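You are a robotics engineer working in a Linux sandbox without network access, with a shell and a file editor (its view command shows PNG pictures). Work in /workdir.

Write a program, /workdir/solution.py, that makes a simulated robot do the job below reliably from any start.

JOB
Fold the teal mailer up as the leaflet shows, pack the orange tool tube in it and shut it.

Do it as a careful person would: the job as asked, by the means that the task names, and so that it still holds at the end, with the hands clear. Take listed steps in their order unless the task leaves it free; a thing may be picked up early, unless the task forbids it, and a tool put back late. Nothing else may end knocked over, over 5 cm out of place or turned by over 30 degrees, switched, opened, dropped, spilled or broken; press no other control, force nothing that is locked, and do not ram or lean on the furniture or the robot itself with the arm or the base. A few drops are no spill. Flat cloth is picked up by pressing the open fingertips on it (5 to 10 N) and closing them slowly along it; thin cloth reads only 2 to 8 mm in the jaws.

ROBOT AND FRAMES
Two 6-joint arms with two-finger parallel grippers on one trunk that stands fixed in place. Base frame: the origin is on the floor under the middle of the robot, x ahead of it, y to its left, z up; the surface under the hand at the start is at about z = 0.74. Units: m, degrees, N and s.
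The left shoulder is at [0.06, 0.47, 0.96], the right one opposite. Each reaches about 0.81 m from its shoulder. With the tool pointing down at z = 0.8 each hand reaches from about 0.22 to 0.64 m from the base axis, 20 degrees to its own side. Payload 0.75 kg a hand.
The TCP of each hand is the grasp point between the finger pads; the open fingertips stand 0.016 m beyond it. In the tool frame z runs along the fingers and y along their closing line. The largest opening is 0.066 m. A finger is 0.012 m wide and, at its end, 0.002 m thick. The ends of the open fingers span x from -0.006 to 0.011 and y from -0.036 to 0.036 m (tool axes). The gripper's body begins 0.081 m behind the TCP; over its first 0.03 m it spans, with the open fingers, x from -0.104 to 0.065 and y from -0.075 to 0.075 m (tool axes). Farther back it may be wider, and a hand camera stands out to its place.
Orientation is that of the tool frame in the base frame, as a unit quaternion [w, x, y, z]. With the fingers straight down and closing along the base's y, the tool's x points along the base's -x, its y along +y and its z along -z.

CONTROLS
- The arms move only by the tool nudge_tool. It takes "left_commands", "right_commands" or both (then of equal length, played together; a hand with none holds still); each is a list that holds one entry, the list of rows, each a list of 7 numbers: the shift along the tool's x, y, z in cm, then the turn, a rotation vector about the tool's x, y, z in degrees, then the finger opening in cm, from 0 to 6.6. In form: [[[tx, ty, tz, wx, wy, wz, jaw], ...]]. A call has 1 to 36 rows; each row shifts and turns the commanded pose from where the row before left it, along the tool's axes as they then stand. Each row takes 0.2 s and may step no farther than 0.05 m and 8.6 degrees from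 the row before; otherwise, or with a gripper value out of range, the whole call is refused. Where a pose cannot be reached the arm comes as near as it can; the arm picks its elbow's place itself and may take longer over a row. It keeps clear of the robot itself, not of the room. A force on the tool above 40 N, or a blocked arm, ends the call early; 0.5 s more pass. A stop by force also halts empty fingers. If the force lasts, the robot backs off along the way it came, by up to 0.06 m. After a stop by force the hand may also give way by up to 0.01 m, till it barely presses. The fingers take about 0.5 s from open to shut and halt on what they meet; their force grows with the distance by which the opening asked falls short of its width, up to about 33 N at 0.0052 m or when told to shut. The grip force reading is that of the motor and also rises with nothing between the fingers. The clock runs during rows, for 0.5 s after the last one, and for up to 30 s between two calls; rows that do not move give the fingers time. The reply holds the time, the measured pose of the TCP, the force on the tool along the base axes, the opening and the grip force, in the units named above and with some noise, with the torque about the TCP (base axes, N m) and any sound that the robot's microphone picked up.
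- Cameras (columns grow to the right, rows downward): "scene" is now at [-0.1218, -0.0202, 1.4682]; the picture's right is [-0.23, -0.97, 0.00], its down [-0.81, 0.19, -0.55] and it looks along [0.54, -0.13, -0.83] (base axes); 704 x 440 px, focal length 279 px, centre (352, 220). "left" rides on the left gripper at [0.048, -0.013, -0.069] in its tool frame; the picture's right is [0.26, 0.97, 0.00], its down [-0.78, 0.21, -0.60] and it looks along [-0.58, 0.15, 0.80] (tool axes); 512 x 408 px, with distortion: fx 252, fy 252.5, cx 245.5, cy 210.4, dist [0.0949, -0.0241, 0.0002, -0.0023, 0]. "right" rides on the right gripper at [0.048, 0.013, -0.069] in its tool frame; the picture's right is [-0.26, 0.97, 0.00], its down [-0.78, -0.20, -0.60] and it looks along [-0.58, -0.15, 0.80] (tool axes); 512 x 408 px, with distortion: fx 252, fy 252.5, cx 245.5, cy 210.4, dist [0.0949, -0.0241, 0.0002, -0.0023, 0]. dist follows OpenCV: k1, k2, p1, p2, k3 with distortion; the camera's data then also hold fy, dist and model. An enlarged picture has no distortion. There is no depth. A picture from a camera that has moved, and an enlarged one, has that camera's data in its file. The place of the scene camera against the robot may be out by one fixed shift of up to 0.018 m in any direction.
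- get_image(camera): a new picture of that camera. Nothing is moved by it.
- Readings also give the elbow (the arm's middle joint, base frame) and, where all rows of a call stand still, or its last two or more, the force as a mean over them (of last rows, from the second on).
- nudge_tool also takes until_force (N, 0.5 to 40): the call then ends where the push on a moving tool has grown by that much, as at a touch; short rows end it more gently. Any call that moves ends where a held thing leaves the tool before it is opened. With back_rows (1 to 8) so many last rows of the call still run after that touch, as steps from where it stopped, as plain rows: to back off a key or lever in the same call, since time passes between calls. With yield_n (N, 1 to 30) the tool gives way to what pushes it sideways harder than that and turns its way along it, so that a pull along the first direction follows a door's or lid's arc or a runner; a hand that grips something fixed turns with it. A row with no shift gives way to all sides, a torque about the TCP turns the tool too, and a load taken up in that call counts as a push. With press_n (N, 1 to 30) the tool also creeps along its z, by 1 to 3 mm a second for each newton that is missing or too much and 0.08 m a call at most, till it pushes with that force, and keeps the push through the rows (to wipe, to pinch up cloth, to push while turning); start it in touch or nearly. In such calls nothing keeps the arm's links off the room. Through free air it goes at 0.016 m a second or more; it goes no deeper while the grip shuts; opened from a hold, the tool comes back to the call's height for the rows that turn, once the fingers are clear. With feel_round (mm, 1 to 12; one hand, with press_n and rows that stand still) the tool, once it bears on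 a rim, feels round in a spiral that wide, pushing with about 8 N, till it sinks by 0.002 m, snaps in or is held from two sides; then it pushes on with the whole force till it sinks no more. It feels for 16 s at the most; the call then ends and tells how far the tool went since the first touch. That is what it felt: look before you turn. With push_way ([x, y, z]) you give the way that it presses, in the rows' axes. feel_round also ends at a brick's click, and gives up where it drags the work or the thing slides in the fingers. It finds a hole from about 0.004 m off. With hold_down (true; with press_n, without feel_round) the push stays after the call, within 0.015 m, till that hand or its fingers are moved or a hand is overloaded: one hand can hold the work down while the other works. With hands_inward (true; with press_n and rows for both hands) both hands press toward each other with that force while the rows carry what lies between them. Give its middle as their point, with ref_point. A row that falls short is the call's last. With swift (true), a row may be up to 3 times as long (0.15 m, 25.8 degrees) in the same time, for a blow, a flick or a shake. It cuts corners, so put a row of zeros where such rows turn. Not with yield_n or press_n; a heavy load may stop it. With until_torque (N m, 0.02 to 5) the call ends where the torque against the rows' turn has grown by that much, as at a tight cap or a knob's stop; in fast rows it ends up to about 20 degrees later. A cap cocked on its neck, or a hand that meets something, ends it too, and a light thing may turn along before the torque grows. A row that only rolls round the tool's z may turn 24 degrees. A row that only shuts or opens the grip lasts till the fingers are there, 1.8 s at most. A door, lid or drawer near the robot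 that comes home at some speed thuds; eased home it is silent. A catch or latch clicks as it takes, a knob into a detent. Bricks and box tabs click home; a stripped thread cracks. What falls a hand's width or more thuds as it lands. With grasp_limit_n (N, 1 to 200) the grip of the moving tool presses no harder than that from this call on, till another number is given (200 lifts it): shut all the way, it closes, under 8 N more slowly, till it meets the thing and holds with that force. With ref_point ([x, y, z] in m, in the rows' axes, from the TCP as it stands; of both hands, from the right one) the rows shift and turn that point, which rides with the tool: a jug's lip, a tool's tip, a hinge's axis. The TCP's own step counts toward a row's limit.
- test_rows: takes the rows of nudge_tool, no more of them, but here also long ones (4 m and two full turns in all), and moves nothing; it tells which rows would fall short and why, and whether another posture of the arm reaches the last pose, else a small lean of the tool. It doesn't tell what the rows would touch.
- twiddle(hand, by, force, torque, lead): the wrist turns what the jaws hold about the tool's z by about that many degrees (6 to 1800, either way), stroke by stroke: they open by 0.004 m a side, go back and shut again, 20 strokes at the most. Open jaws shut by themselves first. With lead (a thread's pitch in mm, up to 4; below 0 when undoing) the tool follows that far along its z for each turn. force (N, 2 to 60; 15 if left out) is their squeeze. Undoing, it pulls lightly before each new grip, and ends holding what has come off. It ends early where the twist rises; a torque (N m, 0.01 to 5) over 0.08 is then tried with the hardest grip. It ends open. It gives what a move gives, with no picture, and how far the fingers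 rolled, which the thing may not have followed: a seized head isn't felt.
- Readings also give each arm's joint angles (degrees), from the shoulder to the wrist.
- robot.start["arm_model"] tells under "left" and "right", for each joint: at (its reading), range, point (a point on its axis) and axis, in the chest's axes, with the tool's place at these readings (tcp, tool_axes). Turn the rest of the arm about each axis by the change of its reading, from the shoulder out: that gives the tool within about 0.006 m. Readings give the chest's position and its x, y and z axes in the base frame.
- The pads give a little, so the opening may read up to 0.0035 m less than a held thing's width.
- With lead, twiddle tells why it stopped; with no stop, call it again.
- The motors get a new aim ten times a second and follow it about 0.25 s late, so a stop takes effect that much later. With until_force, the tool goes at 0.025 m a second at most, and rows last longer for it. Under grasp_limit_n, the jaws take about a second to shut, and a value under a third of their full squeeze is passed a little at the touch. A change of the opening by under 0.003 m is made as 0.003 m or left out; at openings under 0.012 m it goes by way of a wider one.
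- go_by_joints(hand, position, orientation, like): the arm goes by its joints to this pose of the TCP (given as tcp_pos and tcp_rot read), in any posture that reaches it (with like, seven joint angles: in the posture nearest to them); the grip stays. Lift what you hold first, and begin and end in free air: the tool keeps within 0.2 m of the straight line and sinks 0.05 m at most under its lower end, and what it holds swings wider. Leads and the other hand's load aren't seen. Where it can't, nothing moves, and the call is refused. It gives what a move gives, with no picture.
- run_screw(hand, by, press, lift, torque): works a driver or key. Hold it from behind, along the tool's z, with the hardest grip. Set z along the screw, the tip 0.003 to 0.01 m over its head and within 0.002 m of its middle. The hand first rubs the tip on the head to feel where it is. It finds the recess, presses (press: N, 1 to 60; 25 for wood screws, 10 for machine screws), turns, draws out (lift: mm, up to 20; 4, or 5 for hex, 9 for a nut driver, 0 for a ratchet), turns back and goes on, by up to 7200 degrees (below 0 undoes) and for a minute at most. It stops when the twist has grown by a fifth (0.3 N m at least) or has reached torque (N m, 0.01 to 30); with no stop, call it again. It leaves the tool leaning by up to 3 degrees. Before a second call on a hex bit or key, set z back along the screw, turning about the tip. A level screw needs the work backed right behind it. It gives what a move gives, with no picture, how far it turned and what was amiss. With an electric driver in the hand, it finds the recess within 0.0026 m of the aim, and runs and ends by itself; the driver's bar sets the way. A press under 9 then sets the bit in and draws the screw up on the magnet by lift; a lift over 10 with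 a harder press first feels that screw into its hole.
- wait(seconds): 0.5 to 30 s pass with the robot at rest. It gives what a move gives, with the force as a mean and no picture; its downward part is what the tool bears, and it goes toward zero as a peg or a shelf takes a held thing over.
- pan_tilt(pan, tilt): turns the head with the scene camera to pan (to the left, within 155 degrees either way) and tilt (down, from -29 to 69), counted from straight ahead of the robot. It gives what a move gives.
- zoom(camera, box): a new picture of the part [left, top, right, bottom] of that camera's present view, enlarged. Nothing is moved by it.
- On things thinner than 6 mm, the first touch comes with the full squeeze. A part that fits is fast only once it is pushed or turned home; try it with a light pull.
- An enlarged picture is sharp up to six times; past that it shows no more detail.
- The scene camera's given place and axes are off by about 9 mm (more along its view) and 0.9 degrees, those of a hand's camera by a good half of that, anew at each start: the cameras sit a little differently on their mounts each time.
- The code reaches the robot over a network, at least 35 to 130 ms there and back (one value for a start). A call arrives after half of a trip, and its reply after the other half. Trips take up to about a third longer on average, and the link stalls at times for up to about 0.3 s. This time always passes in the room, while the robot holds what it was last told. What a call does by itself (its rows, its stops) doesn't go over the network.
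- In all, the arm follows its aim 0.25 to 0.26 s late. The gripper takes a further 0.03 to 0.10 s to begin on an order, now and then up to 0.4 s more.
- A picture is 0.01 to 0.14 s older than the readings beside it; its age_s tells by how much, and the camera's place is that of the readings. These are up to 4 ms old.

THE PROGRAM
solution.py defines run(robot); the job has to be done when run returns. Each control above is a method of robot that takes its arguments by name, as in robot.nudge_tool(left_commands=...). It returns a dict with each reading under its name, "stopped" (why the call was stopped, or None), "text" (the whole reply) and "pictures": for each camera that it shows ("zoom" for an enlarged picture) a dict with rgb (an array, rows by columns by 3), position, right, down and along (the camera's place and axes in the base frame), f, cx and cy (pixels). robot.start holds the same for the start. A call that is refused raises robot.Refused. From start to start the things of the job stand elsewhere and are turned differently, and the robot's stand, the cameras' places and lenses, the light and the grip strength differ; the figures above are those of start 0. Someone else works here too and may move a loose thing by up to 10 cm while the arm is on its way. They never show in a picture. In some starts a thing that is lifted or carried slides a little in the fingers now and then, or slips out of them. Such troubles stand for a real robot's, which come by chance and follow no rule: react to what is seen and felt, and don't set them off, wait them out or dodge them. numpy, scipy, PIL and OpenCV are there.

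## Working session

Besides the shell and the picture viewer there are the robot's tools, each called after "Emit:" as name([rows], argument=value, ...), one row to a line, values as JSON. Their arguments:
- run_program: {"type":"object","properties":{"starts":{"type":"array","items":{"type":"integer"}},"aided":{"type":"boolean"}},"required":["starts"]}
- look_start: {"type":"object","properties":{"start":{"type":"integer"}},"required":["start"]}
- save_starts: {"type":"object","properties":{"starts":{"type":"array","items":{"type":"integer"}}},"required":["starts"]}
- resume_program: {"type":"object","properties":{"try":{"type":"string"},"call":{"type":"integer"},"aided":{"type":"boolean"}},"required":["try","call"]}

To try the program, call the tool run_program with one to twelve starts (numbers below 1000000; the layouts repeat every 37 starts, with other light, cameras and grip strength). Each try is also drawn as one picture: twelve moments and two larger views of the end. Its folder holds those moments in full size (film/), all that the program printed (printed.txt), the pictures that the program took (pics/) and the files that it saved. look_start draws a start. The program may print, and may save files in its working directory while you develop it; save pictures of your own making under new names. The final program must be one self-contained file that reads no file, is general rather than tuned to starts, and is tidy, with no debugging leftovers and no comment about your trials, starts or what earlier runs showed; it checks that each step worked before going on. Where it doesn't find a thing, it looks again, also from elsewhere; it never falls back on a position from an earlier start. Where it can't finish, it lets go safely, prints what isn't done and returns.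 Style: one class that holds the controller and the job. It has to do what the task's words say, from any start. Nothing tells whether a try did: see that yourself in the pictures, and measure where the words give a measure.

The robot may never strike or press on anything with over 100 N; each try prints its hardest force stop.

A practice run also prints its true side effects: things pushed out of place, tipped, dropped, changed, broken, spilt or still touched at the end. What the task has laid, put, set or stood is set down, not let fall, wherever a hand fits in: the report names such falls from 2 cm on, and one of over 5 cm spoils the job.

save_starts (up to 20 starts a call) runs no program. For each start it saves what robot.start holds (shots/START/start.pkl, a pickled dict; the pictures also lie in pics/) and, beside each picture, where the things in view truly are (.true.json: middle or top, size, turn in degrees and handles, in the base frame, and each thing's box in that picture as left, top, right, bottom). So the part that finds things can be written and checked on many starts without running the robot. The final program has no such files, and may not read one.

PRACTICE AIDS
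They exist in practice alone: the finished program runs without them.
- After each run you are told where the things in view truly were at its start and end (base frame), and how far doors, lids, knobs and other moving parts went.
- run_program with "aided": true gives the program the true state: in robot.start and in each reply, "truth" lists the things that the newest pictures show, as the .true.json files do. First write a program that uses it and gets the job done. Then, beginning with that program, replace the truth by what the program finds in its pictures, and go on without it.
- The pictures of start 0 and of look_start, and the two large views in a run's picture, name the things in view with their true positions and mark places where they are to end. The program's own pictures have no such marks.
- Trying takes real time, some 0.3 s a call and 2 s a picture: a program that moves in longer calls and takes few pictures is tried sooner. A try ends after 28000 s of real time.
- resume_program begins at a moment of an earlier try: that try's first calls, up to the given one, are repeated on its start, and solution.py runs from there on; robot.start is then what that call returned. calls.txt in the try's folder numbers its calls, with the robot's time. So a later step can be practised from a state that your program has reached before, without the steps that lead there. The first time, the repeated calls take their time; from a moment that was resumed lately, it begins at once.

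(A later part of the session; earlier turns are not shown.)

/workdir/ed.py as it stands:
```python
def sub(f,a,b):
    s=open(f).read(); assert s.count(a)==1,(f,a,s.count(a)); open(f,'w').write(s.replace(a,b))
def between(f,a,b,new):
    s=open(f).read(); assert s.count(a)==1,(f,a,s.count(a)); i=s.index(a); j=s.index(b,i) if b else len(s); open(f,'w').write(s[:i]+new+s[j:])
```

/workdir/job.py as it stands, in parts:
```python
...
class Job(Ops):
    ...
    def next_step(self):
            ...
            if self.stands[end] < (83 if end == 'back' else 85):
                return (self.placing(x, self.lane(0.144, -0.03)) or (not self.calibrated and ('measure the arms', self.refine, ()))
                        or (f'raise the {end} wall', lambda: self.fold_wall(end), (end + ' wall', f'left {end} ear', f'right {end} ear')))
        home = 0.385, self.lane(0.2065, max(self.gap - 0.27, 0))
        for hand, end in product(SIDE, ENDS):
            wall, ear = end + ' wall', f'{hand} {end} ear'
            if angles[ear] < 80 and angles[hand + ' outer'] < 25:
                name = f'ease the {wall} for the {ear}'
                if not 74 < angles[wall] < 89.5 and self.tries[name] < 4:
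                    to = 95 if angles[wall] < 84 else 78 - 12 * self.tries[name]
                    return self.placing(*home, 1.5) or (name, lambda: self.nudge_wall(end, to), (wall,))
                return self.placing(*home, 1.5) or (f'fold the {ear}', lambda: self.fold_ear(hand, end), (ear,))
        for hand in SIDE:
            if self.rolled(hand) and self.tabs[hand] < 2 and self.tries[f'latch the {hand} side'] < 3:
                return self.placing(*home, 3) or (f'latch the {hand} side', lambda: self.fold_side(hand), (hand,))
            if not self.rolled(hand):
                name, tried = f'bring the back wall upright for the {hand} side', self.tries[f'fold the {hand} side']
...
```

View /workdir/runs/079_start41/film.png

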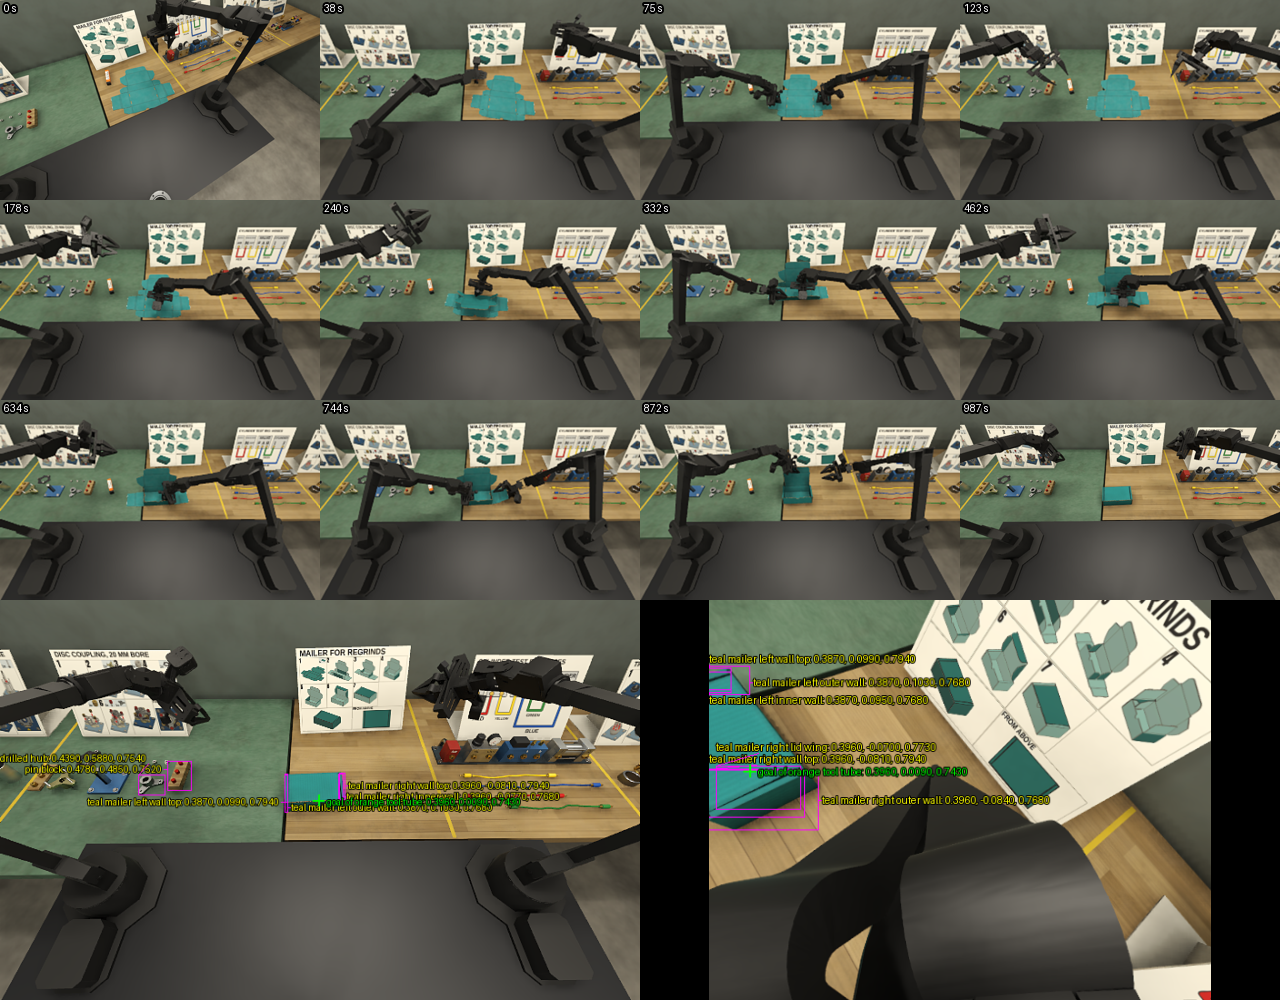

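```bash
cd /workdir && python3 - <<'E'
from ed import *
sub('job.py',"if not 74 < angles[wall] < 89.5","if not 70 < angles[wall] < 89.5")
E
cat build.py; python3 build.py; wc -l final.py; sed -n '1,/^class /p' final.py
```

```text
"""merge ctl/see/ops/job into the one-class file final.py"""
import re,ast,sys
HEAD='''"""Fold the teal mailer, pack the orange tube in it and shut it.

The arms are first measured against the flat blank. From then on a model of the card's panels is fitted to a new picture
after every step, and the next step is chosen from what that shows. Each crease is bent so far past its angle that it
springs back to it.
"""
from collections import Counter
from itertools import product

import cv2
import numpy as np
from scipy.ndimage import map_coordinates
from scipy.optimize import least_squares
from scipy.spatial.transform import Rotation
'''
def parts(f):
    s=open(f).read(); s=re.sub(r'^(from|import) .*\n','',s,flags=re.M)
    top,_,rest=re.split(r'^(class \w+.*:)\n',s,flags=re.M); body,_,tail=rest.partition('\n\ndef run(')
    return top.strip('\n'),body.strip('\n'),tail
(ct,cb,_),(st,sb,_),(ot,ob,_),(jt,jb,tail)=map(parts,('ctl.py','see.py','ops.py','job.py'))
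cb=cb.replace('    DROOP = 1\n\n','').replace('self.DROOP * ','')
init,_,job=jb.partition('\n\n    # ---'); job='    # ---'+job
s=HEAD+'\n'+ct+'\n\n\n'+st+'\n'+ot+'\n\n\nclass Job:\n    """The two arms, the cameras, and the steps of the job."""\n\n'+'\n\n'.join((init,cb,sb,ob,job))+'\n\n\ndef run('+tail
s=re.sub(r'^ *self\.(note|seen)\(.*\n','',s,flags=re.M)
ast.parse(s); open('final.py','w').write(s); print(len(s.split('\n')),'lines; longest',max(map(len,s.split('\n'))))
1456 lines; longest 142
1455 final.py
"""Fold the teal mailer, pack the orange tube in it and shut it.

The arms are first measured against the flat blank. From then on a model of the card's panels is fitted to a new picture
after every step, and the next step is chosen from what that shows. Each crease is bent so far past its angle that it
springs back to it.
"""
from collections import Counter
from itertools import product

import cv2
import numpy as np
from scipy.ndimage import map_coordinates
from scipy.optimize import least_squares
from scipy.spatial.transform import Rotation

SIDE = {'left': 1, 'right': -1}
OTHER = {'left': 'right', 'right': 'left'}
TABLE = 0.74
TIP = np.array([0.0047, 0, 0.016])           # middle of the fingertips, tool frame
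SERVO = np.array([130, 220, 250, 35, 125, 10.])   # joint stiffness, N m / rad
MOST_TRIM = np.radians([4, 2.5, 2, 7, 2.5, 5])
Q_LOW = np.radians([-175, -104, 2, -174, -105, -175])
Q_HIGH = np.radians([175, 70, 178, 174, 126, 175])
UPRIGHT = np.array([0, 0.5, 1.3, 0, 20, 0])       # picks the posture with the wrist bent downward
REST = np.radians([0, 0, 0, 0, 70, 0])
READ_SIGN = {'left': np.array([-1, 1, 1, -1, 1, -1]), 'right': np.ones(6)}
FLANGE = np.array([[0, 0, 1], [0, 1, 0], [-1, 0, 0.]])
X, Y, Z = np.eye(3)


def cos(deg):
    return np.cos(np.radians(deg))


def sin(deg):
    return np.sin(np.radians(deg))


def turn(axis, deg):
    return Rotation.from_rotvec(np.radians(deg) * np.asarray(axis, float)).as_matrix()


def rotvec(R):
    return Rotation.from_matrix(R).as_rotvec()


def lean(azimuth, tilt, roll=0):
    """A tool pointing down, rolled about the vertical, whose body then leans toward an azimuth."""
    return turn([-sin(azimuth), cos(azimuth), 0], tilt) @ turn(Z, roll) @ np.diag([-1., 1, -1])


def along(deg):
    """The direction that leans so far from the upright toward the mailer's front."""
    return np.array([-sin(deg), 0, cos(deg)])


def shoulder(hand):
    return np.array([0.06, 0.47 * SIDE[hand], 0.96])


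def forward(hand, q):
    """TCP position and axes, and each joint's axis and a point on it."""
    d = np.degrees(q)
    waist = turn(Z, d[0])
    upper = waist @ turn(Y, d[1])
    fore = upper @ turn(Y, d[2] - 90)
    twist = fore @ turn(X, d[3])
    bend = twist @ turn(Y, d[4])
    elbow = shoulder(hand) + upper @ [0.06, 0, 0.3]
    wrist = elbow + 0.3 * fore[:, 0]
    axes = np.array([Z, upper[:, 1], fore[:, 1], fore[:, 0], twist[:, 1], bend[:, 0]])
    points = np.array([shoulder(hand), shoulder(hand), elbow, wrist, wrist, wrist])
    return wrist + 0.2 * bend[:, 0], bend @ turn(X, d[5]) @ FLANGE, axes, points


def inverse(hand, p, R, near):
    """The joint angles nearest to `near` that put the TCP at p, R; None when out of reach."""
    w = p - 0.2 * R[:, 2] - shoulder(hand)
    a, b, d, crook = np.hypot(0.06, 0.3), 0.3, np.linalg.norm(w), np.arctan2(0.06, 0.3)
    if d >= a + b:
        return None
    q1 = np.arctan2(w[1], w[0])
    q2 = np.arctan2(np.hypot(w[0], w[1]), w[2]) - np.arccos((a * a + d * d - b * b) / (2 * a * d)) - crook
    q3 = np.pi - np.arccos((a * a + b * b - d * d) / (2 * a * b)) + crook
    N = (turn(Z, np.degrees(q1)) @ turn(Y, np.degrees(q2 + q3) - 90)).T @ R @ FLANGE.T
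    q4, q5, q6 = np.arctan2(N[1, 0], -N[2, 0]), np.arccos(np.clip(N[0, 0], -1, 1)), np.arctan2(N[0, 1], N[0, 2])
    both = [np.array([q1, q2, q3, q4, q5, q6]),
            np.array([q1, q2, q3, q4 - np.copysign(np.pi, q4), -q5, q6 - np.copysign(np.pi, q6)])]
    return min(both, key=lambda q: np.linalg.norm(q - near))


def blank():
    """The panels of the flat mailer (mm; u toward the lid, v to the left): parent, crease point and axis, outline."""
    def both(half):
        return half + [(u, -v) for u, v in half[::-1]]

    panels = {'floor': (None, (0, 0), (0, 0), both([(-56.5, 93.5), (56.5, 93.5)])),
              'front wall': ('floor', (-56.5, 0), (0, 1), both([(-110.5, 90.5), (-56.5, 90.5)])),
              'back wall': ('floor', (56.5, 0), (0, -1), both([(56.5, 90.5), (109.7, 90.5)])),
              'lid': ('back wall', (109.7, 0), (0, -1), both([(109.7, 82.5), (219, 82.5)])),
              'tuck': ('lid', (219, 0), (0, -1), both([(219, 77.7), (247, 77.7), (256, 75.5), (264.8, 67.2), (267.5, 56)]))}
    ear = [(60.3, 90.5), (60.3, 141), (63, 143.8), (92.2, 143.8), (106.4, 119), (108.3, 90.5)]
    for hand, side in SIDE.items():
        for name, parent, outline in (
                ('front ear', 'front wall', [(-u, v) for u, v in ear]), ('back ear', 'back wall', ear),
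                ('outer', 'floor', [(-58.5, 93.5), (58.5, 93.5), (58.5, 147), (-58.5, 147)]),
                ('top', hand + ' outer', [(-54.5, 147), (54.5, 147), (54.5, 154), (-54.5, 154)]),
                ('inner', hand + ' top', [(-54, 154), (54, 154), (51, 206.4), (-51, 206.4)]),
                ('wing', 'lid', [(113, 82.5), (120.4, 98.5), (127.6, 106.3), (143.5, 118.2), (160.5, 127), (198.3, 127),
                                 (214.2, 82.5)])):
            panels[f'{hand} {name}'] = parent, (0, side * outline[0][1]), (side, 0), [(u, side * v) for u, v in outline]
    return panels


def slabs():
    """Each panel as a 3 mm slab: its bounding planes, which of them are cut edges, and points along its rims."""
    planes, cut, rims = np.zeros((len(PANELS), 12, 4)), np.zeros((len(PANELS), 12), bool), []
    planes[:] = 0, 0, 1, 1.5
    planes[:, 0, 2] = -1
    for i, (name, (_, _, _, outline)) in enumerate(PANELS.items()):
        corners = np.c_[outline, np.zeros(len(outline))]
        creases = [(np.r_[at, 0], np.r_[axis, 0]) for other, (parent, at, axis, _) in PANELS.items()
                   if parent and name in (other, parent)]
        for k, (a, b) in enumerate(zip(corners, np.roll(corners, 1, 0)), 2):
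            length = np.linalg.norm(b - a)
            along = (b - a) / length
            out = np.cross(along, Z) * np.sign(np.cross(along, Z) @ (a - corners.mean(0)))
            planes[i, k] = *out, out @ a
            cut[i, k] = all(np.abs(np.cross([a - at, b - at], axis)).max() > 0.1 for at, axis in creases)
            for s in np.linspace(3, length - 3, int(length / 4.5)):
                point = a + s * along
                u, v = np.abs(point[:2])
                notch, tab = name == 'front wall' and v < 13, v > 206 and 17 < u < 43
                rims += [[i, *(point + z * Z), *along] for z in (-1.5, 1.5) if not (notch or tab)]
    return planes, cut, np.array(rims)


PANELS = blank()
FLAT = dict.fromkeys(PANELS, 0.)
PLANES, CUT, RIMS = slabs()


def folded(angles):
    """Rotation and shift of each panel from the flat blank, and its crease's axis and point, in the mailer's frame."""
    frames = {None: (np.eye(3), np.zeros(3), None, None)}
    for name, (parent, at, axis, _) in PANELS.items():
        R, t = frames[parent][:2]
        at, axis = np.r_[at, 0.], np.r_[axis, 0.]
        fold = turn(axis, angles[name])
        frames[name] = R @ fold, t + R @ (at - fold @ at), R @ axis, t + R @ at
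    R, t, axes, points = (np.array([frames[name][k] for name in PANELS]) for k in range(4))
    return R, t + 1.5 * Z, axes, points + 1.5 * Z


def carried_by(name):
    return {name} | carried_by(PANELS[name][0]) if name else set()


CHAIN = np.array([[crease in carried_by(name) for crease in PANELS] for name in PANELS])


def camera_pose(picture):
    u, _, v = np.linalg.svd(np.c_[picture['right'], picture['down'], picture['along']])
    return np.array(picture['position']), u @ v


def project(picture, points):
    """Pixels of points given in the camera's axes."""
    depth = np.maximum(points[..., 2], 1e-6)
    x, y = points[..., 0] / depth, points[..., 1] / depth
    if 'dist' in picture:
        k1, k2, p1, p2, k3 = picture['dist']
        r = np.minimum(x * x + y * y, 2.2)
        gain = 1 + r * (k1 + r * (k2 + r * k3))
        x, y = x * gain + 2 * p1 * x * y + p2 * (r + 2 * x * x), y * gain + p1 * (r + 2 * y * y) + 2 * p2 * x * y
    return np.stack([picture['cx'] + picture['f'] * x, picture['cy'] + picture.get('fy', picture['f']) * y], -1) - 0.5


def sample(image, pixels, beyond=0):
    return map_coordinates(image, [pixels[..., 1], pixels[..., 0]], order=1, cval=beyond)


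def colours(picture):
    """Add maps of the teal tint's strength, of what is teal, and of the grey things (arms, deck) that hide it."""
    rgb = cv2.GaussianBlur(picture['rgb'].astype('f4'), (0, 0), 0.6)
    high, low = rgb.max(2), rgb.min(2)
    red, green, blue = cv2.split(rgb)
    tint = np.maximum(green - red - np.maximum(green - blue, 0) * np.clip((high - 55) / 30, 0, 1), 0)      # deep shade is short of blue
    grey = cv2.morphologyEx(((high - low < 0.2 * high + 5) & (high < 150)).astype('u1'), cv2.MORPH_OPEN, np.ones((5, 5)))
    return dict(picture, tint=tint, teal=np.clip((tint / (high + 10) - 0.2) / 0.15, 0, 1), grey=grey.astype('f4'))


def cast(frames, eye, rays):
    """How far along each ray (in ray lengths) the card is met first, and whether that is on a teal face."""
    R, t = frames[:2]
    room = (PLANES[..., 3] - np.einsum('pkj,pij,pi->pk', PLANES[..., :3], R, eye - t)).astype('f4')[..., None]
    rate = np.einsum('pkj,pij->pki', PLANES[..., :3], R).astype('f4') @ rays.T.astype('f4') + np.float32(1e-9)
    reach = room / rate
    entry = np.where(rate < 0, reach, 0)
    first = entry.max(1)
    first[(first >= np.where(rate > 0, reach, 9).min(1)) | (first <= 0)] = 9
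    panel, index = first.argmin(0), np.arange(len(rays))
    depth = first[panel, index]
    return depth, (depth < 9) & ~CUT[panel, entry[panel, :, index].argmax(1)]


def borders(picture, eye, view, frames):
    """The points of the card's rims at which teal is seen to end: panel, place, pixel, and the way out of the teal."""
    panel = RIMS[:, 0].astype(int)
    R = frames[0][panel]
    points, along = np.einsum('nij,nj->ni', R, RIMS[:, 1:4]) + frames[1][panel], np.einsum('nij,nj->ni', R, RIMS[:, 4:])
    rays = points - eye
    across = np.cross(rays, along)
    across *= ((rays @ view[:, 2]) / picture['f'] / (np.linalg.norm(across, axis=1) + 1e-9))[:, None]
    pixels = project(picture, rays @ view)
    keep = np.flatnonzero((rays @ view[:, 2] > 30) & (pixels > 4).all(1) & (pixels < np.array(picture['rgb'].shape[1::-1]) - 5).all(1))
    (near, teal), (other_near, other) = (cast(frames, eye, rays[keep] + k * across[keep]) for k in (-0.3, 0.3))
    edge = (teal != other) & (np.minimum(near, other_near) > 1 - 4 / np.linalg.norm(rays[keep], axis=1))
    keep, across = keep[edge], across[keep[edge]] * np.where(teal[edge], 1, -1)[:, None]
    wide = cast(frames, eye, rays[keep] - 2.5 * across)[1] & ~cast(frames, eye, rays[keep] + 2.5 * across)[1]
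    keep, across = keep[wide], across[wide]
    tangent = project(picture, (rays[keep] + along[keep]) @ view) - pixels[keep]
    out = tangent[:, ::-1] * [1, -1] / np.linalg.norm(tangent, axis=1)[:, None]
    out *= np.sign(((project(picture, (rays[keep] + across) @ view) - pixels[keep]) * out).sum(1))[:, None]
    return panel[keep], points[keep], pixels[keep], out


def offsets(picture, pixels, out, span):
    """How far out from each pixel the teal does end, whether such an end was found, and whether the place is hidden."""
    steps = np.arange(-span - 3, span + 3.1, 0.5)
    line = pixels[:, None] + out[:, None] * steps[:, None]
    teal, tint, index = sample(picture['teal'], line, np.nan), sample(picture['tint'], line), np.arange(len(pixels))
    drop = np.nan_to_num(teal[:, 3:-9] - teal[:, 9:-3])
    best = (drop * np.exp(-0.5 * (steps[6:-6] / span) ** 2)).argmax(1)
    window = tint[index[:, None], best[:, None] + np.arange(13)]
    level = window[:, :2].mean(1) + 1e-3
    window = np.minimum.accumulate(np.minimum(window / level[:, None], 1), axis=1)
    offset = steps[best] - 0.25 + 0.5 * window.sum(1)
    hidden = sample(picture['grey'], pixels + out * (offset[:, None] + 4)) > 0.3
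    found = (drop[index, best] > 0.6) & ~hidden
    return offset, found, hidden | (sample(picture['grey'], pixels - 3 * out) > 0.3)


def fit(picture, camera, pose, angles, doubt, spans=(14, 9, 6, 4, 3, 3)):
    """Fit the mailer's pose and crease angles to a picture; doubt is how far each may be off (mm, degrees).

    Gives the pose, the angles, per panel the counts of border points met and missed, and the fit's covariance."""
    (origin, axes), angles, moved = pose, dict(angles), np.zeros(len(doubt))
    for span in spans:
        eye, view, frames = 1000 * (camera[0] - origin) @ axes, axes.T @ camera[1], folded(angles)
        panel, points, pixels, out = borders(picture, eye, view, frames)
        offset, found, hidden = offsets(picture, pixels, out, span)
        slope = np.stack([((project(picture, (points + 0.1 * a - eye) @ view) - pixels) * out).sum(1) * 10 for a in np.eye(3)], 1)
        swing = np.einsum('npi,ni->np', np.cross(frames[2], points[:, None] - frames[3]), slope) * CHAIN[panel]
        J = np.c_[slope, np.radians(np.c_[np.cross(points, slope), swing])]
        step = np.zeros(len(doubt))
        for _ in range(4):
            weight = 0.5 * found / (1 + ((offset - J @ step) / max(0.6, span / 4)) ** 2)
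            stiffness = J.T @ (J * weight[:, None]) + np.diag(doubt ** -2.)
            step = np.linalg.solve(stiffness, J.T @ (weight * offset) - moved / doubt ** 2)
        moved += step
        origin, axes = origin + axes @ step[:3] / 1000, axes @ turn(step[3:6], 1)
        angles = {name: angles[name] + change for name, change in zip(PANELS, step[6:])}
    met = found & (np.abs(offset - J @ step) < 1.5)
    counts = [dict(zip(PANELS, np.bincount(panel, kind, len(PANELS)))) for kind in (met, ~met & ~hidden)]
    return (origin, axes), angles, *counts, np.linalg.inv(stiffness)


def corners(angles):
    """The corners of each panel in the mailer's frame."""
    R, t = folded(angles)[:2]
    return [np.array(outline) @ R[i, :, :2].T + t[i] for i, (*_, outline) in enumerate(PANELS.values())]


def block(low, high):
    return np.array([[x, y, z] for x in (low[0], high[0]) for y in (low[1], high[1]) for z in (low[2], high[2])])


def heading_of(axes):
    return np.degrees(np.arctan2(axes[1, 0], axes[0, 0]))


CELL = 0.003
GRID = np.dstack(np.broadcast_arrays(np.arange(0, 0.85, CELL)[:, None], np.arange(-0.55, 0.6, CELL), TABLE))


def from_above(picture, camera, image, beyond=0):
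    """A map of the picture, laid out on the grid of the table top."""
    return sample(image.astype('f4'), project(picture, (GRID - camera[0]) @ camera[1]), beyond)


def cover(votes, camera, near, solids, headings):
    """The pose on the table at which convex solids, each given with the index of its map, cover the most votes.

    Also gives the mean of the first map under its solids."""
    best = -np.inf, None, 0
    for heading in headings:
        axes = turn(Z, heading)
        rays = [(kind, near + points @ axes.T / 1000 - camera[0]) for kind, points in solids]
        shadows = [(kind, (camera[0] + r * (TABLE - camera[0][2]) / r[:, 2:] - near)[:, 1::-1] / CELL)
                   for kind, r in sorted(rays, key=lambda solid: -np.linalg.norm(solid[1].mean(0)))]
        half = int(max(np.abs(shadow).max() for _, shadow in shadows)) + 2
        shape = np.zeros((2 * half + 1, 2 * half + 1), 'u1')
        for kind, shadow in shadows:
            cv2.fillConvexPoly(shape, cv2.convexHull((16 * (shadow + half)).astype('i4')), kind + 1, shift=4)
        scores = np.array([cv2.filter2D(vote, -1, (shape == kind + 1).astype('f4'), borderType=cv2.BORDER_CONSTANT)
                           for kind, vote in enumerate(votes)])
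        cell = np.unravel_index(scores.sum(0).argmax(), GRID.shape[:2])
        if scores.sum(0)[cell] > best[0]:
            best = scores.sum(0)[cell], (GRID[cell], axes), scores[0][cell] / (shape == 1).sum()
    return best[1:]


def search(picture, camera, near, angles, headings):
    """The pose at which the mailer's outline best covers what is teal, and how well it does."""
    vote = from_above(picture, camera, 2 * picture['teal'] - 1 + picture['grey'])
    for _ in range(1 + (max(angles.values()) > 30)):      # what stands up looks different from place to place
        pose, score = cover([vote], camera, near, [(0, points) for points in corners(angles)], headings)
        near = pose[0]
    return pose, score


def lid_angle(picture, camera, pose):
    """The angle of a lid that is sunk into the box's outline, from where its evenly lit top ends."""
    arc = np.arange(44, 88, 2)
    points = np.array([[111 * along(a) + [56.5, v, 54.7] for v in range(-60, 61, 5)] for a in arc])
    pixels = project(picture, (pose[0] + points @ pose[1].T / 1000 - camera[0]) @ camera[1])
    light = np.log(5 + np.median(sample(picture['rgb'][..., 1].astype('f4'), pixels), axis=1))
    steps = np.flatnonzero(np.abs(light[2:] - light[:-2]) > 0.12)
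    if not len(steps):
        return 91
    end = arc[steps[0] + 2]
    return end if np.ptp(steps) < 4 and end > 62 else min(end, 50)      # a tuck flap that is in the box shows no lower edge


def warmth(picture):
    red, green, blue = cv2.split(picture['rgb'].astype('f4'))
    return (2 * red - green - blue) / (red + 10)


def search_tube(picture, camera, near, headings, lifted, wood):
    """The pose at which the tube's body best covers what is more orange than the wood, its label white and its cap black."""
    hue, strength, light = cv2.split(cv2.cvtColor(picture['rgb'].astype('f4') / 255, cv2.COLOR_RGB2HSV))
    warm = from_above(picture, camera, np.maximum(warmth(picture) * (np.abs(hue - 26) < 13) * (light > 0.3), wood + 0.05), wood)
    orange = np.clip((cv2.morphologyEx(warm, cv2.MORPH_TOPHAT, np.ones((19, 19))) - 0.05) / 0.08, 0, 1)
    white, black = (from_above(picture, camera, image) for image in ((strength < 0.25) & (light > 0.35), light < 0.3))
    solids = block((-65, -13, 0), (52, 13, 26)), block((-40, -12, 26), (32, 12, 27)), block((52, -13, 0), (65, 13, 27))
    return cover([orange - 0.2 * white, 0.25 * np.maximum(white, orange), 0.7 * black], camera, near,
                 [(kind, solid + lifted * Z) for kind, solid in enumerate(solids)], headings)


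def doubts(pose, angle=1e-3, loose=(), wide=15):
    return np.r_[pose, [wide if name in loose else angle if name != 'floor' else 1e-3 for name in PANELS]]


def share(result):
    """Of the border points of a fit that are not hidden, the share that were met."""
    met, missed = (sum(count.values()) for count in result[2:4])
    return met / (met + missed + 10)


def merit(result):
    return sum(result[2].values()) - 0.7 * sum(result[3].values())


# Places (mm above the table) and leans from which the left hand's camera looks at the flat blank.
WIDE_VIEWS = [((380, 70, 200), (40, 45, 5)), ((360, 200, 160), (120, 25, -125)), ((290, 90, 180), (145, 55, 130))]
CLOSE_VIEWS = [((340, 240, 120), (55, 40, -135)), ((320, 220, 200), (115, 50, 55)), ((340, 100, 200), (30, 50, 25))]
FLIPPED_VIEWS = [((370, 240, 140), (45, 50, -130)), ((380, 190, 110), (125, 55, -80)), ((300, 260, 200), (100, 55, 100))]
# How far an arm's joint readings, its foot and its camera's mount may be off; then the same for the scene camera.
ARM_DOUBT = np.r_[np.radians([0.5, 1, 1, 2, 2, 3]), np.tile([0.005] * 3 + [0.009] * 3, 2)]
SCENE_DOUBT = np.array([0.015] * 3 + [0.016] * 3)
ENDS = {'back': 1, 'front': -1}
FLOOR_HOLD = (-12, 30, 3), (125, 22, 75)      # place and lean of a hand in the box that leaves the far side to the other one


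class Job:
```

```bash
cd /workdir && wc -l final.py && sed -n 1,420p final.py
```

```text
1455 final.py
"""Fold the teal mailer, pack the orange tube in it and shut it.

The arms are first measured against the flat blank. From then on a model of the card's panels is fitted to a new picture
after every step, and the next step is chosen from what that shows. Each crease is bent so far past its angle that it
springs back to it.
"""
from collections import Counter
from itertools import product

import cv2
import numpy as np
from scipy.ndimage import map_coordinates
from scipy.optimize import least_squares
from scipy.spatial.transform import Rotation

SIDE = {'left': 1, 'right': -1}
OTHER = {'left': 'right', 'right': 'left'}
TABLE = 0.74
TIP = np.array([0.0047, 0, 0.016])           # middle of the fingertips, tool frame
SERVO = np.array([130, 220, 250, 35, 125, 10.])   # joint stiffness, N m / rad
MOST_TRIM = np.radians([4, 2.5, 2, 7, 2.5, 5])
Q_LOW = np.radians([-175, -104, 2, -174, -105, -175])
Q_HIGH = np.radians([175, 70, 178, 174, 126, 175])
UPRIGHT = np.array([0, 0.5, 1.3, 0, 20, 0])       # picks the posture with the wrist bent downward
REST = np.radians([0, 0, 0, 0, 70, 0])
READ_SIGN = {'left': np.array([-1, 1, 1, -1, 1, -1]), 'right': np.ones(6)}
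FLANGE = np.array([[0, 0, 1], [0, 1, 0], [-1, 0, 0.]])
X, Y, Z = np.eye(3)


def cos(deg):
    return np.cos(np.radians(deg))


def sin(deg):
    return np.sin(np.radians(deg))


def turn(axis, deg):
    return Rotation.from_rotvec(np.radians(deg) * np.asarray(axis, float)).as_matrix()


def rotvec(R):
    return Rotation.from_matrix(R).as_rotvec()


def lean(azimuth, tilt, roll=0):
    """A tool pointing down, rolled about the vertical, whose body then leans toward an azimuth."""
    return turn([-sin(azimuth), cos(azimuth), 0], tilt) @ turn(Z, roll) @ np.diag([-1., 1, -1])


def along(deg):
    """The direction that leans so far from the upright toward the mailer's front."""
    return np.array([-sin(deg), 0, cos(deg)])


def shoulder(hand):
    return np.array([0.06, 0.47 * SIDE[hand], 0.96])


def forward(hand, q):
    """TCP position and axes, and each joint's axis and a point on it."""
    d = np.degrees(q)
    waist = turn(Z, d[0])
    upper = waist @ turn(Y, d[1])
    fore = upper @ turn(Y, d[2] - 90)
    twist = fore @ turn(X, d[3])
    bend = twist @ turn(Y, d[4])
    elbow = shoulder(hand) + upper @ [0.06, 0, 0.3]
    wrist = elbow + 0.3 * fore[:, 0]
    axes = np.array([Z, upper[:, 1], fore[:, 1], fore[:, 0], twist[:, 1], bend[:, 0]])
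    points = np.array([shoulder(hand), shoulder(hand), elbow, wrist, wrist, wrist])
    return wrist + 0.2 * bend[:, 0], bend @ turn(X, d[5]) @ FLANGE, axes, points


def inverse(hand, p, R, near):
    """The joint angles nearest to `near` that put the TCP at p, R; None when out of reach."""
    w = p - 0.2 * R[:, 2] - shoulder(hand)
    a, b, d, crook = np.hypot(0.06, 0.3), 0.3, np.linalg.norm(w), np.arctan2(0.06, 0.3)
    if d >= a + b:
        return None
    q1 = np.arctan2(w[1], w[0])
    q2 = np.arctan2(np.hypot(w[0], w[1]), w[2]) - np.arccos((a * a + d * d - b * b) / (2 * a * d)) - crook
    q3 = np.pi - np.arccos((a * a + b * b - d * d) / (2 * a * b)) + crook
    N = (turn(Z, np.degrees(q1)) @ turn(Y, np.degrees(q2 + q3) - 90)).T @ R @ FLANGE.T
    q4, q5, q6 = np.arctan2(N[1, 0], -N[2, 0]), np.arccos(np.clip(N[0, 0], -1, 1)), np.arctan2(N[0, 1], N[0, 2])
    both = [np.array([q1, q2, q3, q4, q5, q6]),
            np.array([q1, q2, q3, q4 - np.copysign(np.pi, q4), -q5, q6 - np.copysign(np.pi, q6)])]
    return min(both, key=lambda q: np.linalg.norm(q - near))


def blank():
    """The panels of the flat mailer (mm; u toward the lid, v to the left): parent, crease point and axis, outline."""
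    def both(half):
        return half + [(u, -v) for u, v in half[::-1]]

    panels = {'floor': (None, (0, 0), (0, 0), both([(-56.5, 93.5), (56.5, 93.5)])),
              'front wall': ('floor', (-56.5, 0), (0, 1), both([(-110.5, 90.5), (-56.5, 90.5)])),
              'back wall': ('floor', (56.5, 0), (0, -1), both([(56.5, 90.5), (109.7, 90.5)])),
              'lid': ('back wall', (109.7, 0), (0, -1), both([(109.7, 82.5), (219, 82.5)])),
              'tuck': ('lid', (219, 0), (0, -1), both([(219, 77.7), (247, 77.7), (256, 75.5), (264.8, 67.2), (267.5, 56)]))}
    ear = [(60.3, 90.5), (60.3, 141), (63, 143.8), (92.2, 143.8), (106.4, 119), (108.3, 90.5)]
    for hand, side in SIDE.items():
        for name, parent, outline in (
                ('front ear', 'front wall', [(-u, v) for u, v in ear]), ('back ear', 'back wall', ear),
                ('outer', 'floor', [(-58.5, 93.5), (58.5, 93.5), (58.5, 147), (-58.5, 147)]),
                ('top', hand + ' outer', [(-54.5, 147), (54.5, 147), (54.5, 154), (-54.5, 154)]),
                ('inner', hand + ' top', [(-54, 154), (54, 154), (51, 206.4), (-51, 206.4)]),
                ('wing', 'lid', [(113, 82.5), (120.4, 98.5), (127.6, 106.3), (143.5, 118.2), (160.5, 127), (198.3, 127),
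                                 (214.2, 82.5)])):
            panels[f'{hand} {name}'] = parent, (0, side * outline[0][1]), (side, 0), [(u, side * v) for u, v in outline]
    return panels


def slabs():
    """Each panel as a 3 mm slab: its bounding planes, which of them are cut edges, and points along its rims."""
    planes, cut, rims = np.zeros((len(PANELS), 12, 4)), np.zeros((len(PANELS), 12), bool), []
    planes[:] = 0, 0, 1, 1.5
    planes[:, 0, 2] = -1
    for i, (name, (_, _, _, outline)) in enumerate(PANELS.items()):
        corners = np.c_[outline, np.zeros(len(outline))]
        creases = [(np.r_[at, 0], np.r_[axis, 0]) for other, (parent, at, axis, _) in PANELS.items()
                   if parent and name in (other, parent)]
        for k, (a, b) in enumerate(zip(corners, np.roll(corners, 1, 0)), 2):
            length = np.linalg.norm(b - a)
            along = (b - a) / length
            out = np.cross(along, Z) * np.sign(np.cross(along, Z) @ (a - corners.mean(0)))
            planes[i, k] = *out, out @ a
            cut[i, k] = all(np.abs(np.cross([a - at, b - at], axis)).max() > 0.1 for at, axis in creases)
            for s in np.linspace(3, length - 3, int(length / 4.5)):
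                point = a + s * along
                u, v = np.abs(point[:2])
                notch, tab = name == 'front wall' and v < 13, v > 206 and 17 < u < 43
                rims += [[i, *(point + z * Z), *along] for z in (-1.5, 1.5) if not (notch or tab)]
    return planes, cut, np.array(rims)


PANELS = blank()
FLAT = dict.fromkeys(PANELS, 0.)
PLANES, CUT, RIMS = slabs()


def folded(angles):
    """Rotation and shift of each panel from the flat blank, and its crease's axis and point, in the mailer's frame."""
    frames = {None: (np.eye(3), np.zeros(3), None, None)}
    for name, (parent, at, axis, _) in PANELS.items():
        R, t = frames[parent][:2]
        at, axis = np.r_[at, 0.], np.r_[axis, 0.]
        fold = turn(axis, angles[name])
        frames[name] = R @ fold, t + R @ (at - fold @ at), R @ axis, t + R @ at
    R, t, axes, points = (np.array([frames[name][k] for name in PANELS]) for k in range(4))
    return R, t + 1.5 * Z, axes, points + 1.5 * Z


def carried_by(name):
    return {name} | carried_by(PANELS[name][0]) if name else set()


CHAIN = np.array([[crease in carried_by(name) for crease in PANELS] for name in PANELS])


def camera_pose(picture):
    u, _, v = np.linalg.svd(np.c_[picture['right'], picture['down'], picture['along']])
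    return np.array(picture['position']), u @ v


def project(picture, points):
    """Pixels of points given in the camera's axes."""
    depth = np.maximum(points[..., 2], 1e-6)
    x, y = points[..., 0] / depth, points[..., 1] / depth
    if 'dist' in picture:
        k1, k2, p1, p2, k3 = picture['dist']
        r = np.minimum(x * x + y * y, 2.2)
        gain = 1 + r * (k1 + r * (k2 + r * k3))
        x, y = x * gain + 2 * p1 * x * y + p2 * (r + 2 * x * x), y * gain + p1 * (r + 2 * y * y) + 2 * p2 * x * y
    return np.stack([picture['cx'] + picture['f'] * x, picture['cy'] + picture.get('fy', picture['f']) * y], -1) - 0.5


def sample(image, pixels, beyond=0):
    return map_coordinates(image, [pixels[..., 1], pixels[..., 0]], order=1, cval=beyond)


def colours(picture):
    """Add maps of the teal tint's strength, of what is teal, and of the grey things (arms, deck) that hide it."""
    rgb = cv2.GaussianBlur(picture['rgb'].astype('f4'), (0, 0), 0.6)
    high, low = rgb.max(2), rgb.min(2)
    red, green, blue = cv2.split(rgb)
    tint = np.maximum(green - red - np.maximum(green - blue, 0) * np.clip((high - 55) / 30, 0, 1), 0)      # deep shade is short of blue
    grey = cv2.morphologyEx(((high - low < 0.2 * high + 5) & (high < 150)).astype('u1'), cv2.MORPH_OPEN, np.ones((5, 5)))
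    return dict(picture, tint=tint, teal=np.clip((tint / (high + 10) - 0.2) / 0.15, 0, 1), grey=grey.astype('f4'))


def cast(frames, eye, rays):
    """How far along each ray (in ray lengths) the card is met first, and whether that is on a teal face."""
    R, t = frames[:2]
    room = (PLANES[..., 3] - np.einsum('pkj,pij,pi->pk', PLANES[..., :3], R, eye - t)).astype('f4')[..., None]
    rate = np.einsum('pkj,pij->pki', PLANES[..., :3], R).astype('f4') @ rays.T.astype('f4') + np.float32(1e-9)
    reach = room / rate
    entry = np.where(rate < 0, reach, 0)
    first = entry.max(1)
    first[(first >= np.where(rate > 0, reach, 9).min(1)) | (first <= 0)] = 9
    panel, index = first.argmin(0), np.arange(len(rays))
    depth = first[panel, index]
    return depth, (depth < 9) & ~CUT[panel, entry[panel, :, index].argmax(1)]


def borders(picture, eye, view, frames):
    """The points of the card's rims at which teal is seen to end: panel, place, pixel, and the way out of the teal."""
    panel = RIMS[:, 0].astype(int)
    R = frames[0][panel]
    points, along = np.einsum('nij,nj->ni', R, RIMS[:, 1:4]) + frames[1][panel], np.einsum('nij,nj->ni', R, RIMS[:, 4:])
    rays = points - eye
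    across = np.cross(rays, along)
    across *= ((rays @ view[:, 2]) / picture['f'] / (np.linalg.norm(across, axis=1) + 1e-9))[:, None]
    pixels = project(picture, rays @ view)
    keep = np.flatnonzero((rays @ view[:, 2] > 30) & (pixels > 4).all(1) & (pixels < np.array(picture['rgb'].shape[1::-1]) - 5).all(1))
    (near, teal), (other_near, other) = (cast(frames, eye, rays[keep] + k * across[keep]) for k in (-0.3, 0.3))
    edge = (teal != other) & (np.minimum(near, other_near) > 1 - 4 / np.linalg.norm(rays[keep], axis=1))
    keep, across = keep[edge], across[keep[edge]] * np.where(teal[edge], 1, -1)[:, None]
    wide = cast(frames, eye, rays[keep] - 2.5 * across)[1] & ~cast(frames, eye, rays[keep] + 2.5 * across)[1]
    keep, across = keep[wide], across[wide]
    tangent = project(picture, (rays[keep] + along[keep]) @ view) - pixels[keep]
    out = tangent[:, ::-1] * [1, -1] / np.linalg.norm(tangent, axis=1)[:, None]
    out *= np.sign(((project(picture, (rays[keep] + across) @ view) - pixels[keep]) * out).sum(1))[:, None]
    return panel[keep], points[keep], pixels[keep], out


def offsets(picture, pixels, out, span):
    """How far out from each pixel the teal does end, whether such an end was found, and whether the place is hidden."""
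    steps = np.arange(-span - 3, span + 3.1, 0.5)
    line = pixels[:, None] + out[:, None] * steps[:, None]
    teal, tint, index = sample(picture['teal'], line, np.nan), sample(picture['tint'], line), np.arange(len(pixels))
    drop = np.nan_to_num(teal[:, 3:-9] - teal[:, 9:-3])
    best = (drop * np.exp(-0.5 * (steps[6:-6] / span) ** 2)).argmax(1)
    window = tint[index[:, None], best[:, None] + np.arange(13)]
    level = window[:, :2].mean(1) + 1e-3
    window = np.minimum.accumulate(np.minimum(window / level[:, None], 1), axis=1)
    offset = steps[best] - 0.25 + 0.5 * window.sum(1)
    hidden = sample(picture['grey'], pixels + out * (offset[:, None] + 4)) > 0.3
    found = (drop[index, best] > 0.6) & ~hidden
    return offset, found, hidden | (sample(picture['grey'], pixels - 3 * out) > 0.3)


def fit(picture, camera, pose, angles, doubt, spans=(14, 9, 6, 4, 3, 3)):
    """Fit the mailer's pose and crease angles to a picture; doubt is how far each may be off (mm, degrees).

    Gives the pose, the angles, per panel the counts of border points met and missed, and the fit's covariance."""
    (origin, axes), angles, moved = pose, dict(angles), np.zeros(len(doubt))
    for span in spans:
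        eye, view, frames = 1000 * (camera[0] - origin) @ axes, axes.T @ camera[1], folded(angles)
        panel, points, pixels, out = borders(picture, eye, view, frames)
        offset, found, hidden = offsets(picture, pixels, out, span)
        slope = np.stack([((project(picture, (points + 0.1 * a - eye) @ view) - pixels) * out).sum(1) * 10 for a in np.eye(3)], 1)
        swing = np.einsum('npi,ni->np', np.cross(frames[2], points[:, None] - frames[3]), slope) * CHAIN[panel]
        J = np.c_[slope, np.radians(np.c_[np.cross(points, slope), swing])]
        step = np.zeros(len(doubt))
        for _ in range(4):
            weight = 0.5 * found / (1 + ((offset - J @ step) / max(0.6, span / 4)) ** 2)
            stiffness = J.T @ (J * weight[:, None]) + np.diag(doubt ** -2.)
            step = np.linalg.solve(stiffness, J.T @ (weight * offset) - moved / doubt ** 2)
        moved += step
        origin, axes = origin + axes @ step[:3] / 1000, axes @ turn(step[3:6], 1)
        angles = {name: angles[name] + change for name, change in zip(PANELS, step[6:])}
    met = found & (np.abs(offset - J @ step) < 1.5)
    counts = [dict(zip(PANELS, np.bincount(panel, kind, len(PANELS)))) for kind in (met, ~met & ~hidden)]
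    return (origin, axes), angles, *counts, np.linalg.inv(stiffness)


def corners(angles):
    """The corners of each panel in the mailer's frame."""
    R, t = folded(angles)[:2]
    return [np.array(outline) @ R[i, :, :2].T + t[i] for i, (*_, outline) in enumerate(PANELS.values())]


def block(low, high):
    return np.array([[x, y, z] for x in (low[0], high[0]) for y in (low[1], high[1]) for z in (low[2], high[2])])


def heading_of(axes):
    return np.degrees(np.arctan2(axes[1, 0], axes[0, 0]))


CELL = 0.003
GRID = np.dstack(np.broadcast_arrays(np.arange(0, 0.85, CELL)[:, None], np.arange(-0.55, 0.6, CELL), TABLE))


def from_above(picture, camera, image, beyond=0):
    """A map of the picture, laid out on the grid of the table top."""
    return sample(image.astype('f4'), project(picture, (GRID - camera[0]) @ camera[1]), beyond)


def cover(votes, camera, near, solids, headings):
    """The pose on the table at which convex solids, each given with the index of its map, cover the most votes.

    Also gives the mean of the first map under its solids."""
    best = -np.inf, None, 0
    for heading in headings:
        axes = turn(Z, heading)
        rays = [(kind, near + points @ axes.T / 1000 - camera[0]) for kind, points in solids]
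        shadows = [(kind, (camera[0] + r * (TABLE - camera[0][2]) / r[:, 2:] - near)[:, 1::-1] / CELL)
                   for kind, r in sorted(rays, key=lambda solid: -np.linalg.norm(solid[1].mean(0)))]
        half = int(max(np.abs(shadow).max() for _, shadow in shadows)) + 2
        shape = np.zeros((2 * half + 1, 2 * half + 1), 'u1')
        for kind, shadow in shadows:
            cv2.fillConvexPoly(shape, cv2.convexHull((16 * (shadow + half)).astype('i4')), kind + 1, shift=4)
        scores = np.array([cv2.filter2D(vote, -1, (shape == kind + 1).astype('f4'), borderType=cv2.BORDER_CONSTANT)
                           for kind, vote in enumerate(votes)])
        cell = np.unravel_index(scores.sum(0).argmax(), GRID.shape[:2])
        if scores.sum(0)[cell] > best[0]:
            best = scores.sum(0)[cell], (GRID[cell], axes), scores[0][cell] / (shape == 1).sum()
    return best[1:]


def search(picture, camera, near, angles, headings):
    """The pose at which the mailer's outline best covers what is teal, and how well it does."""
    vote = from_above(picture, camera, 2 * picture['teal'] - 1 + picture['grey'])
    for _ in range(1 + (max(angles.values()) > 30)):      # what stands up looks different from place to place
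        pose, score = cover([vote], camera, near, [(0, points) for points in corners(angles)], headings)
        near = pose[0]
    return pose, score


def lid_angle(picture, camera, pose):
    """The angle of a lid that is sunk into the box's outline, from where its evenly lit top ends."""
    arc = np.arange(44, 88, 2)
    points = np.array([[111 * along(a) + [56.5, v, 54.7] for v in range(-60, 61, 5)] for a in arc])
    pixels = project(picture, (pose[0] + points @ pose[1].T / 1000 - camera[0]) @ camera[1])
    light = np.log(5 + np.median(sample(picture['rgb'][..., 1].astype('f4'), pixels), axis=1))
    steps = np.flatnonzero(np.abs(light[2:] - light[:-2]) > 0.12)
    if not len(steps):
        return 91
    end = arc[steps[0] + 2]
    return end if np.ptp(steps) < 4 and end > 62 else min(end, 50)      # a tuck flap that is in the box shows no lower edge


def warmth(picture):
    red, green, blue = cv2.split(picture['rgb'].astype('f4'))
    return (2 * red - green - blue) / (red + 10)


def search_tube(picture, camera, near, headings, lifted, wood):
    """The pose at which the tube's body best covers what is more orange than the wood, its label white and its cap black."""
    hue, strength, light = cv2.split(cv2.cvtColor(picture['rgb'].astype('f4') / 255, cv2.COLOR_RGB2HSV))
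    warm = from_above(picture, camera, np.maximum(warmth(picture) * (np.abs(hue - 26) < 13) * (light > 0.3), wood + 0.05), wood)
    orange = np.clip((cv2.morphologyEx(warm, cv2.MORPH_TOPHAT, np.ones((19, 19))) - 0.05) / 0.08, 0, 1)
    white, black = (from_above(picture, camera, image) for image in ((strength < 0.25) & (light > 0.35), light < 0.3))
    solids = block((-65, -13, 0), (52, 13, 26)), block((-40, -12, 26), (32, 12, 27)), block((52, -13, 0), (65, 13, 27))
    return cover([orange - 0.2 * white, 0.25 * np.maximum(white, orange), 0.7 * black], camera, near,
                 [(kind, solid + lifted * Z) for kind, solid in enumerate(solids)], headings)


def doubts(pose, angle=1e-3, loose=(), wide=15):
    return np.r_[pose, [wide if name in loose else angle if name != 'floor' else 1e-3 for name in PANELS]]


def share(result):
    """Of the border points of a fit that are not hidden, the share that were met."""
    met, missed = (sum(count.values()) for count in result[2:4])
    return met / (met + missed + 10)


def merit(result):
    return sum(result[2].values()) - 0.7 * sum(result[3].values())


# Places (mm above the table) and leans from which the left hand's camera looks at the flat blank.
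WIDE_VIEWS = [((380, 70, 200), (40, 45, 5)), ((360, 200, 160), (120, 25, -125)), ((290, 90, 180), (145, 55, 130))]
CLOSE_VIEWS = [((340, 240, 120), (55, 40, -135)), ((320, 220, 200), (115, 50, 55)), ((340, 100, 200), (30, 50, 25))]
FLIPPED_VIEWS = [((370, 240, 140), (45, 50, -130)), ((380, 190, 110), (125, 55, -80)), ((300, 260, 200), (100, 55, 100))]
# How far an arm's joint readings, its foot and its camera's mount may be off; then the same for the scene camera.
ARM_DOUBT = np.r_[np.radians([0.5, 1, 1, 2, 2, 3]), np.tile([0.005] * 3 + [0.009] * 3, 2)]
SCENE_DOUBT = np.array([0.015] * 3 + [0.016] * 3)
ENDS = {'back': 1, 'front': -1}
FLOOR_HOLD = (-12, 30, 3), (125, 22, 75)      # place and lean of a hand in the box that leaves the far side to the other one


class Job:
    """The two arms, the cameras, and the steps of the job."""

    def __init__(self, robot):
        self.robot, self.reply = robot, robot.start
        self.fault = dict(left=np.zeros(18), right=np.zeros(18), scene=np.zeros(6))
        self.sights, self.places, self.wide, self.pan = [], [], None, None
        self.jaw = {h: self.width(h) for h in SIDE}
        self.sent, self.goal, self.push, self.drift, self.trim = {}, {}, {}, {}, {}
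        self.origin, self.axes, self.angles = np.array([0.3, 0, TABLE]), np.eye(3), dict(FLAT)
        self.end = 1      # -1 mirrors the waypoints from the back of the mailer to its front
        self.tube = self.gap = self.foot = self.wood = self.parking = None
        self.calibrated = self.packed = False
        self.overfold = dict(back=149, front=150)      # how far each end wall is pressed over
        self.stands = dict(back=0, front=0)            # the most upright that it has stood by itself
        self.doubted = np.zeros(3)                     # where the tube last seemed to have left its place
        self.holder = None                             # the hand that holds the mailer down
        self.clicks, self.tabs, self.tries = 0, Counter(), Counter()
        self.resync()

    # ------------------------------------------------------------------ arms

    def read(self, hand):
        w, x, y, z = self.reply[hand + '_tcp_rot']
        return np.array(self.reply[hand + '_tcp_pos']), Rotation.from_quat([x, y, z, w]).as_matrix()

    def joints(self, hand):
        q = np.radians(np.delete(self.reply[hand + '_joint angles'], 2)) * READ_SIGN[hand]
        fine = inverse(hand, *self.read(hand), q)
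        return q if fine is None or np.abs(fine - q).max() > 0.02 else fine

    @staticmethod
    def true_tcp(hand, q, fault):
        p, R = forward(hand, q + fault[:6])[:2]
        foot = Rotation.from_rotvec(fault[9:12]).as_matrix()
        return shoulder(hand) + fault[6:9] + foot @ (p - shoulder(hand)), foot @ R

    def true_tip(self, hand):
        p, R = self.true_tcp(hand, self.joints(hand), self.fault[hand])
        return p + R @ TIP, R

    def solve(self, hand, tip, R, near):
        """The joint readings at which the fingertips truly are at this pose; at the forearm's last twist the tool leans a little."""
        fault = self.fault[hand]
```

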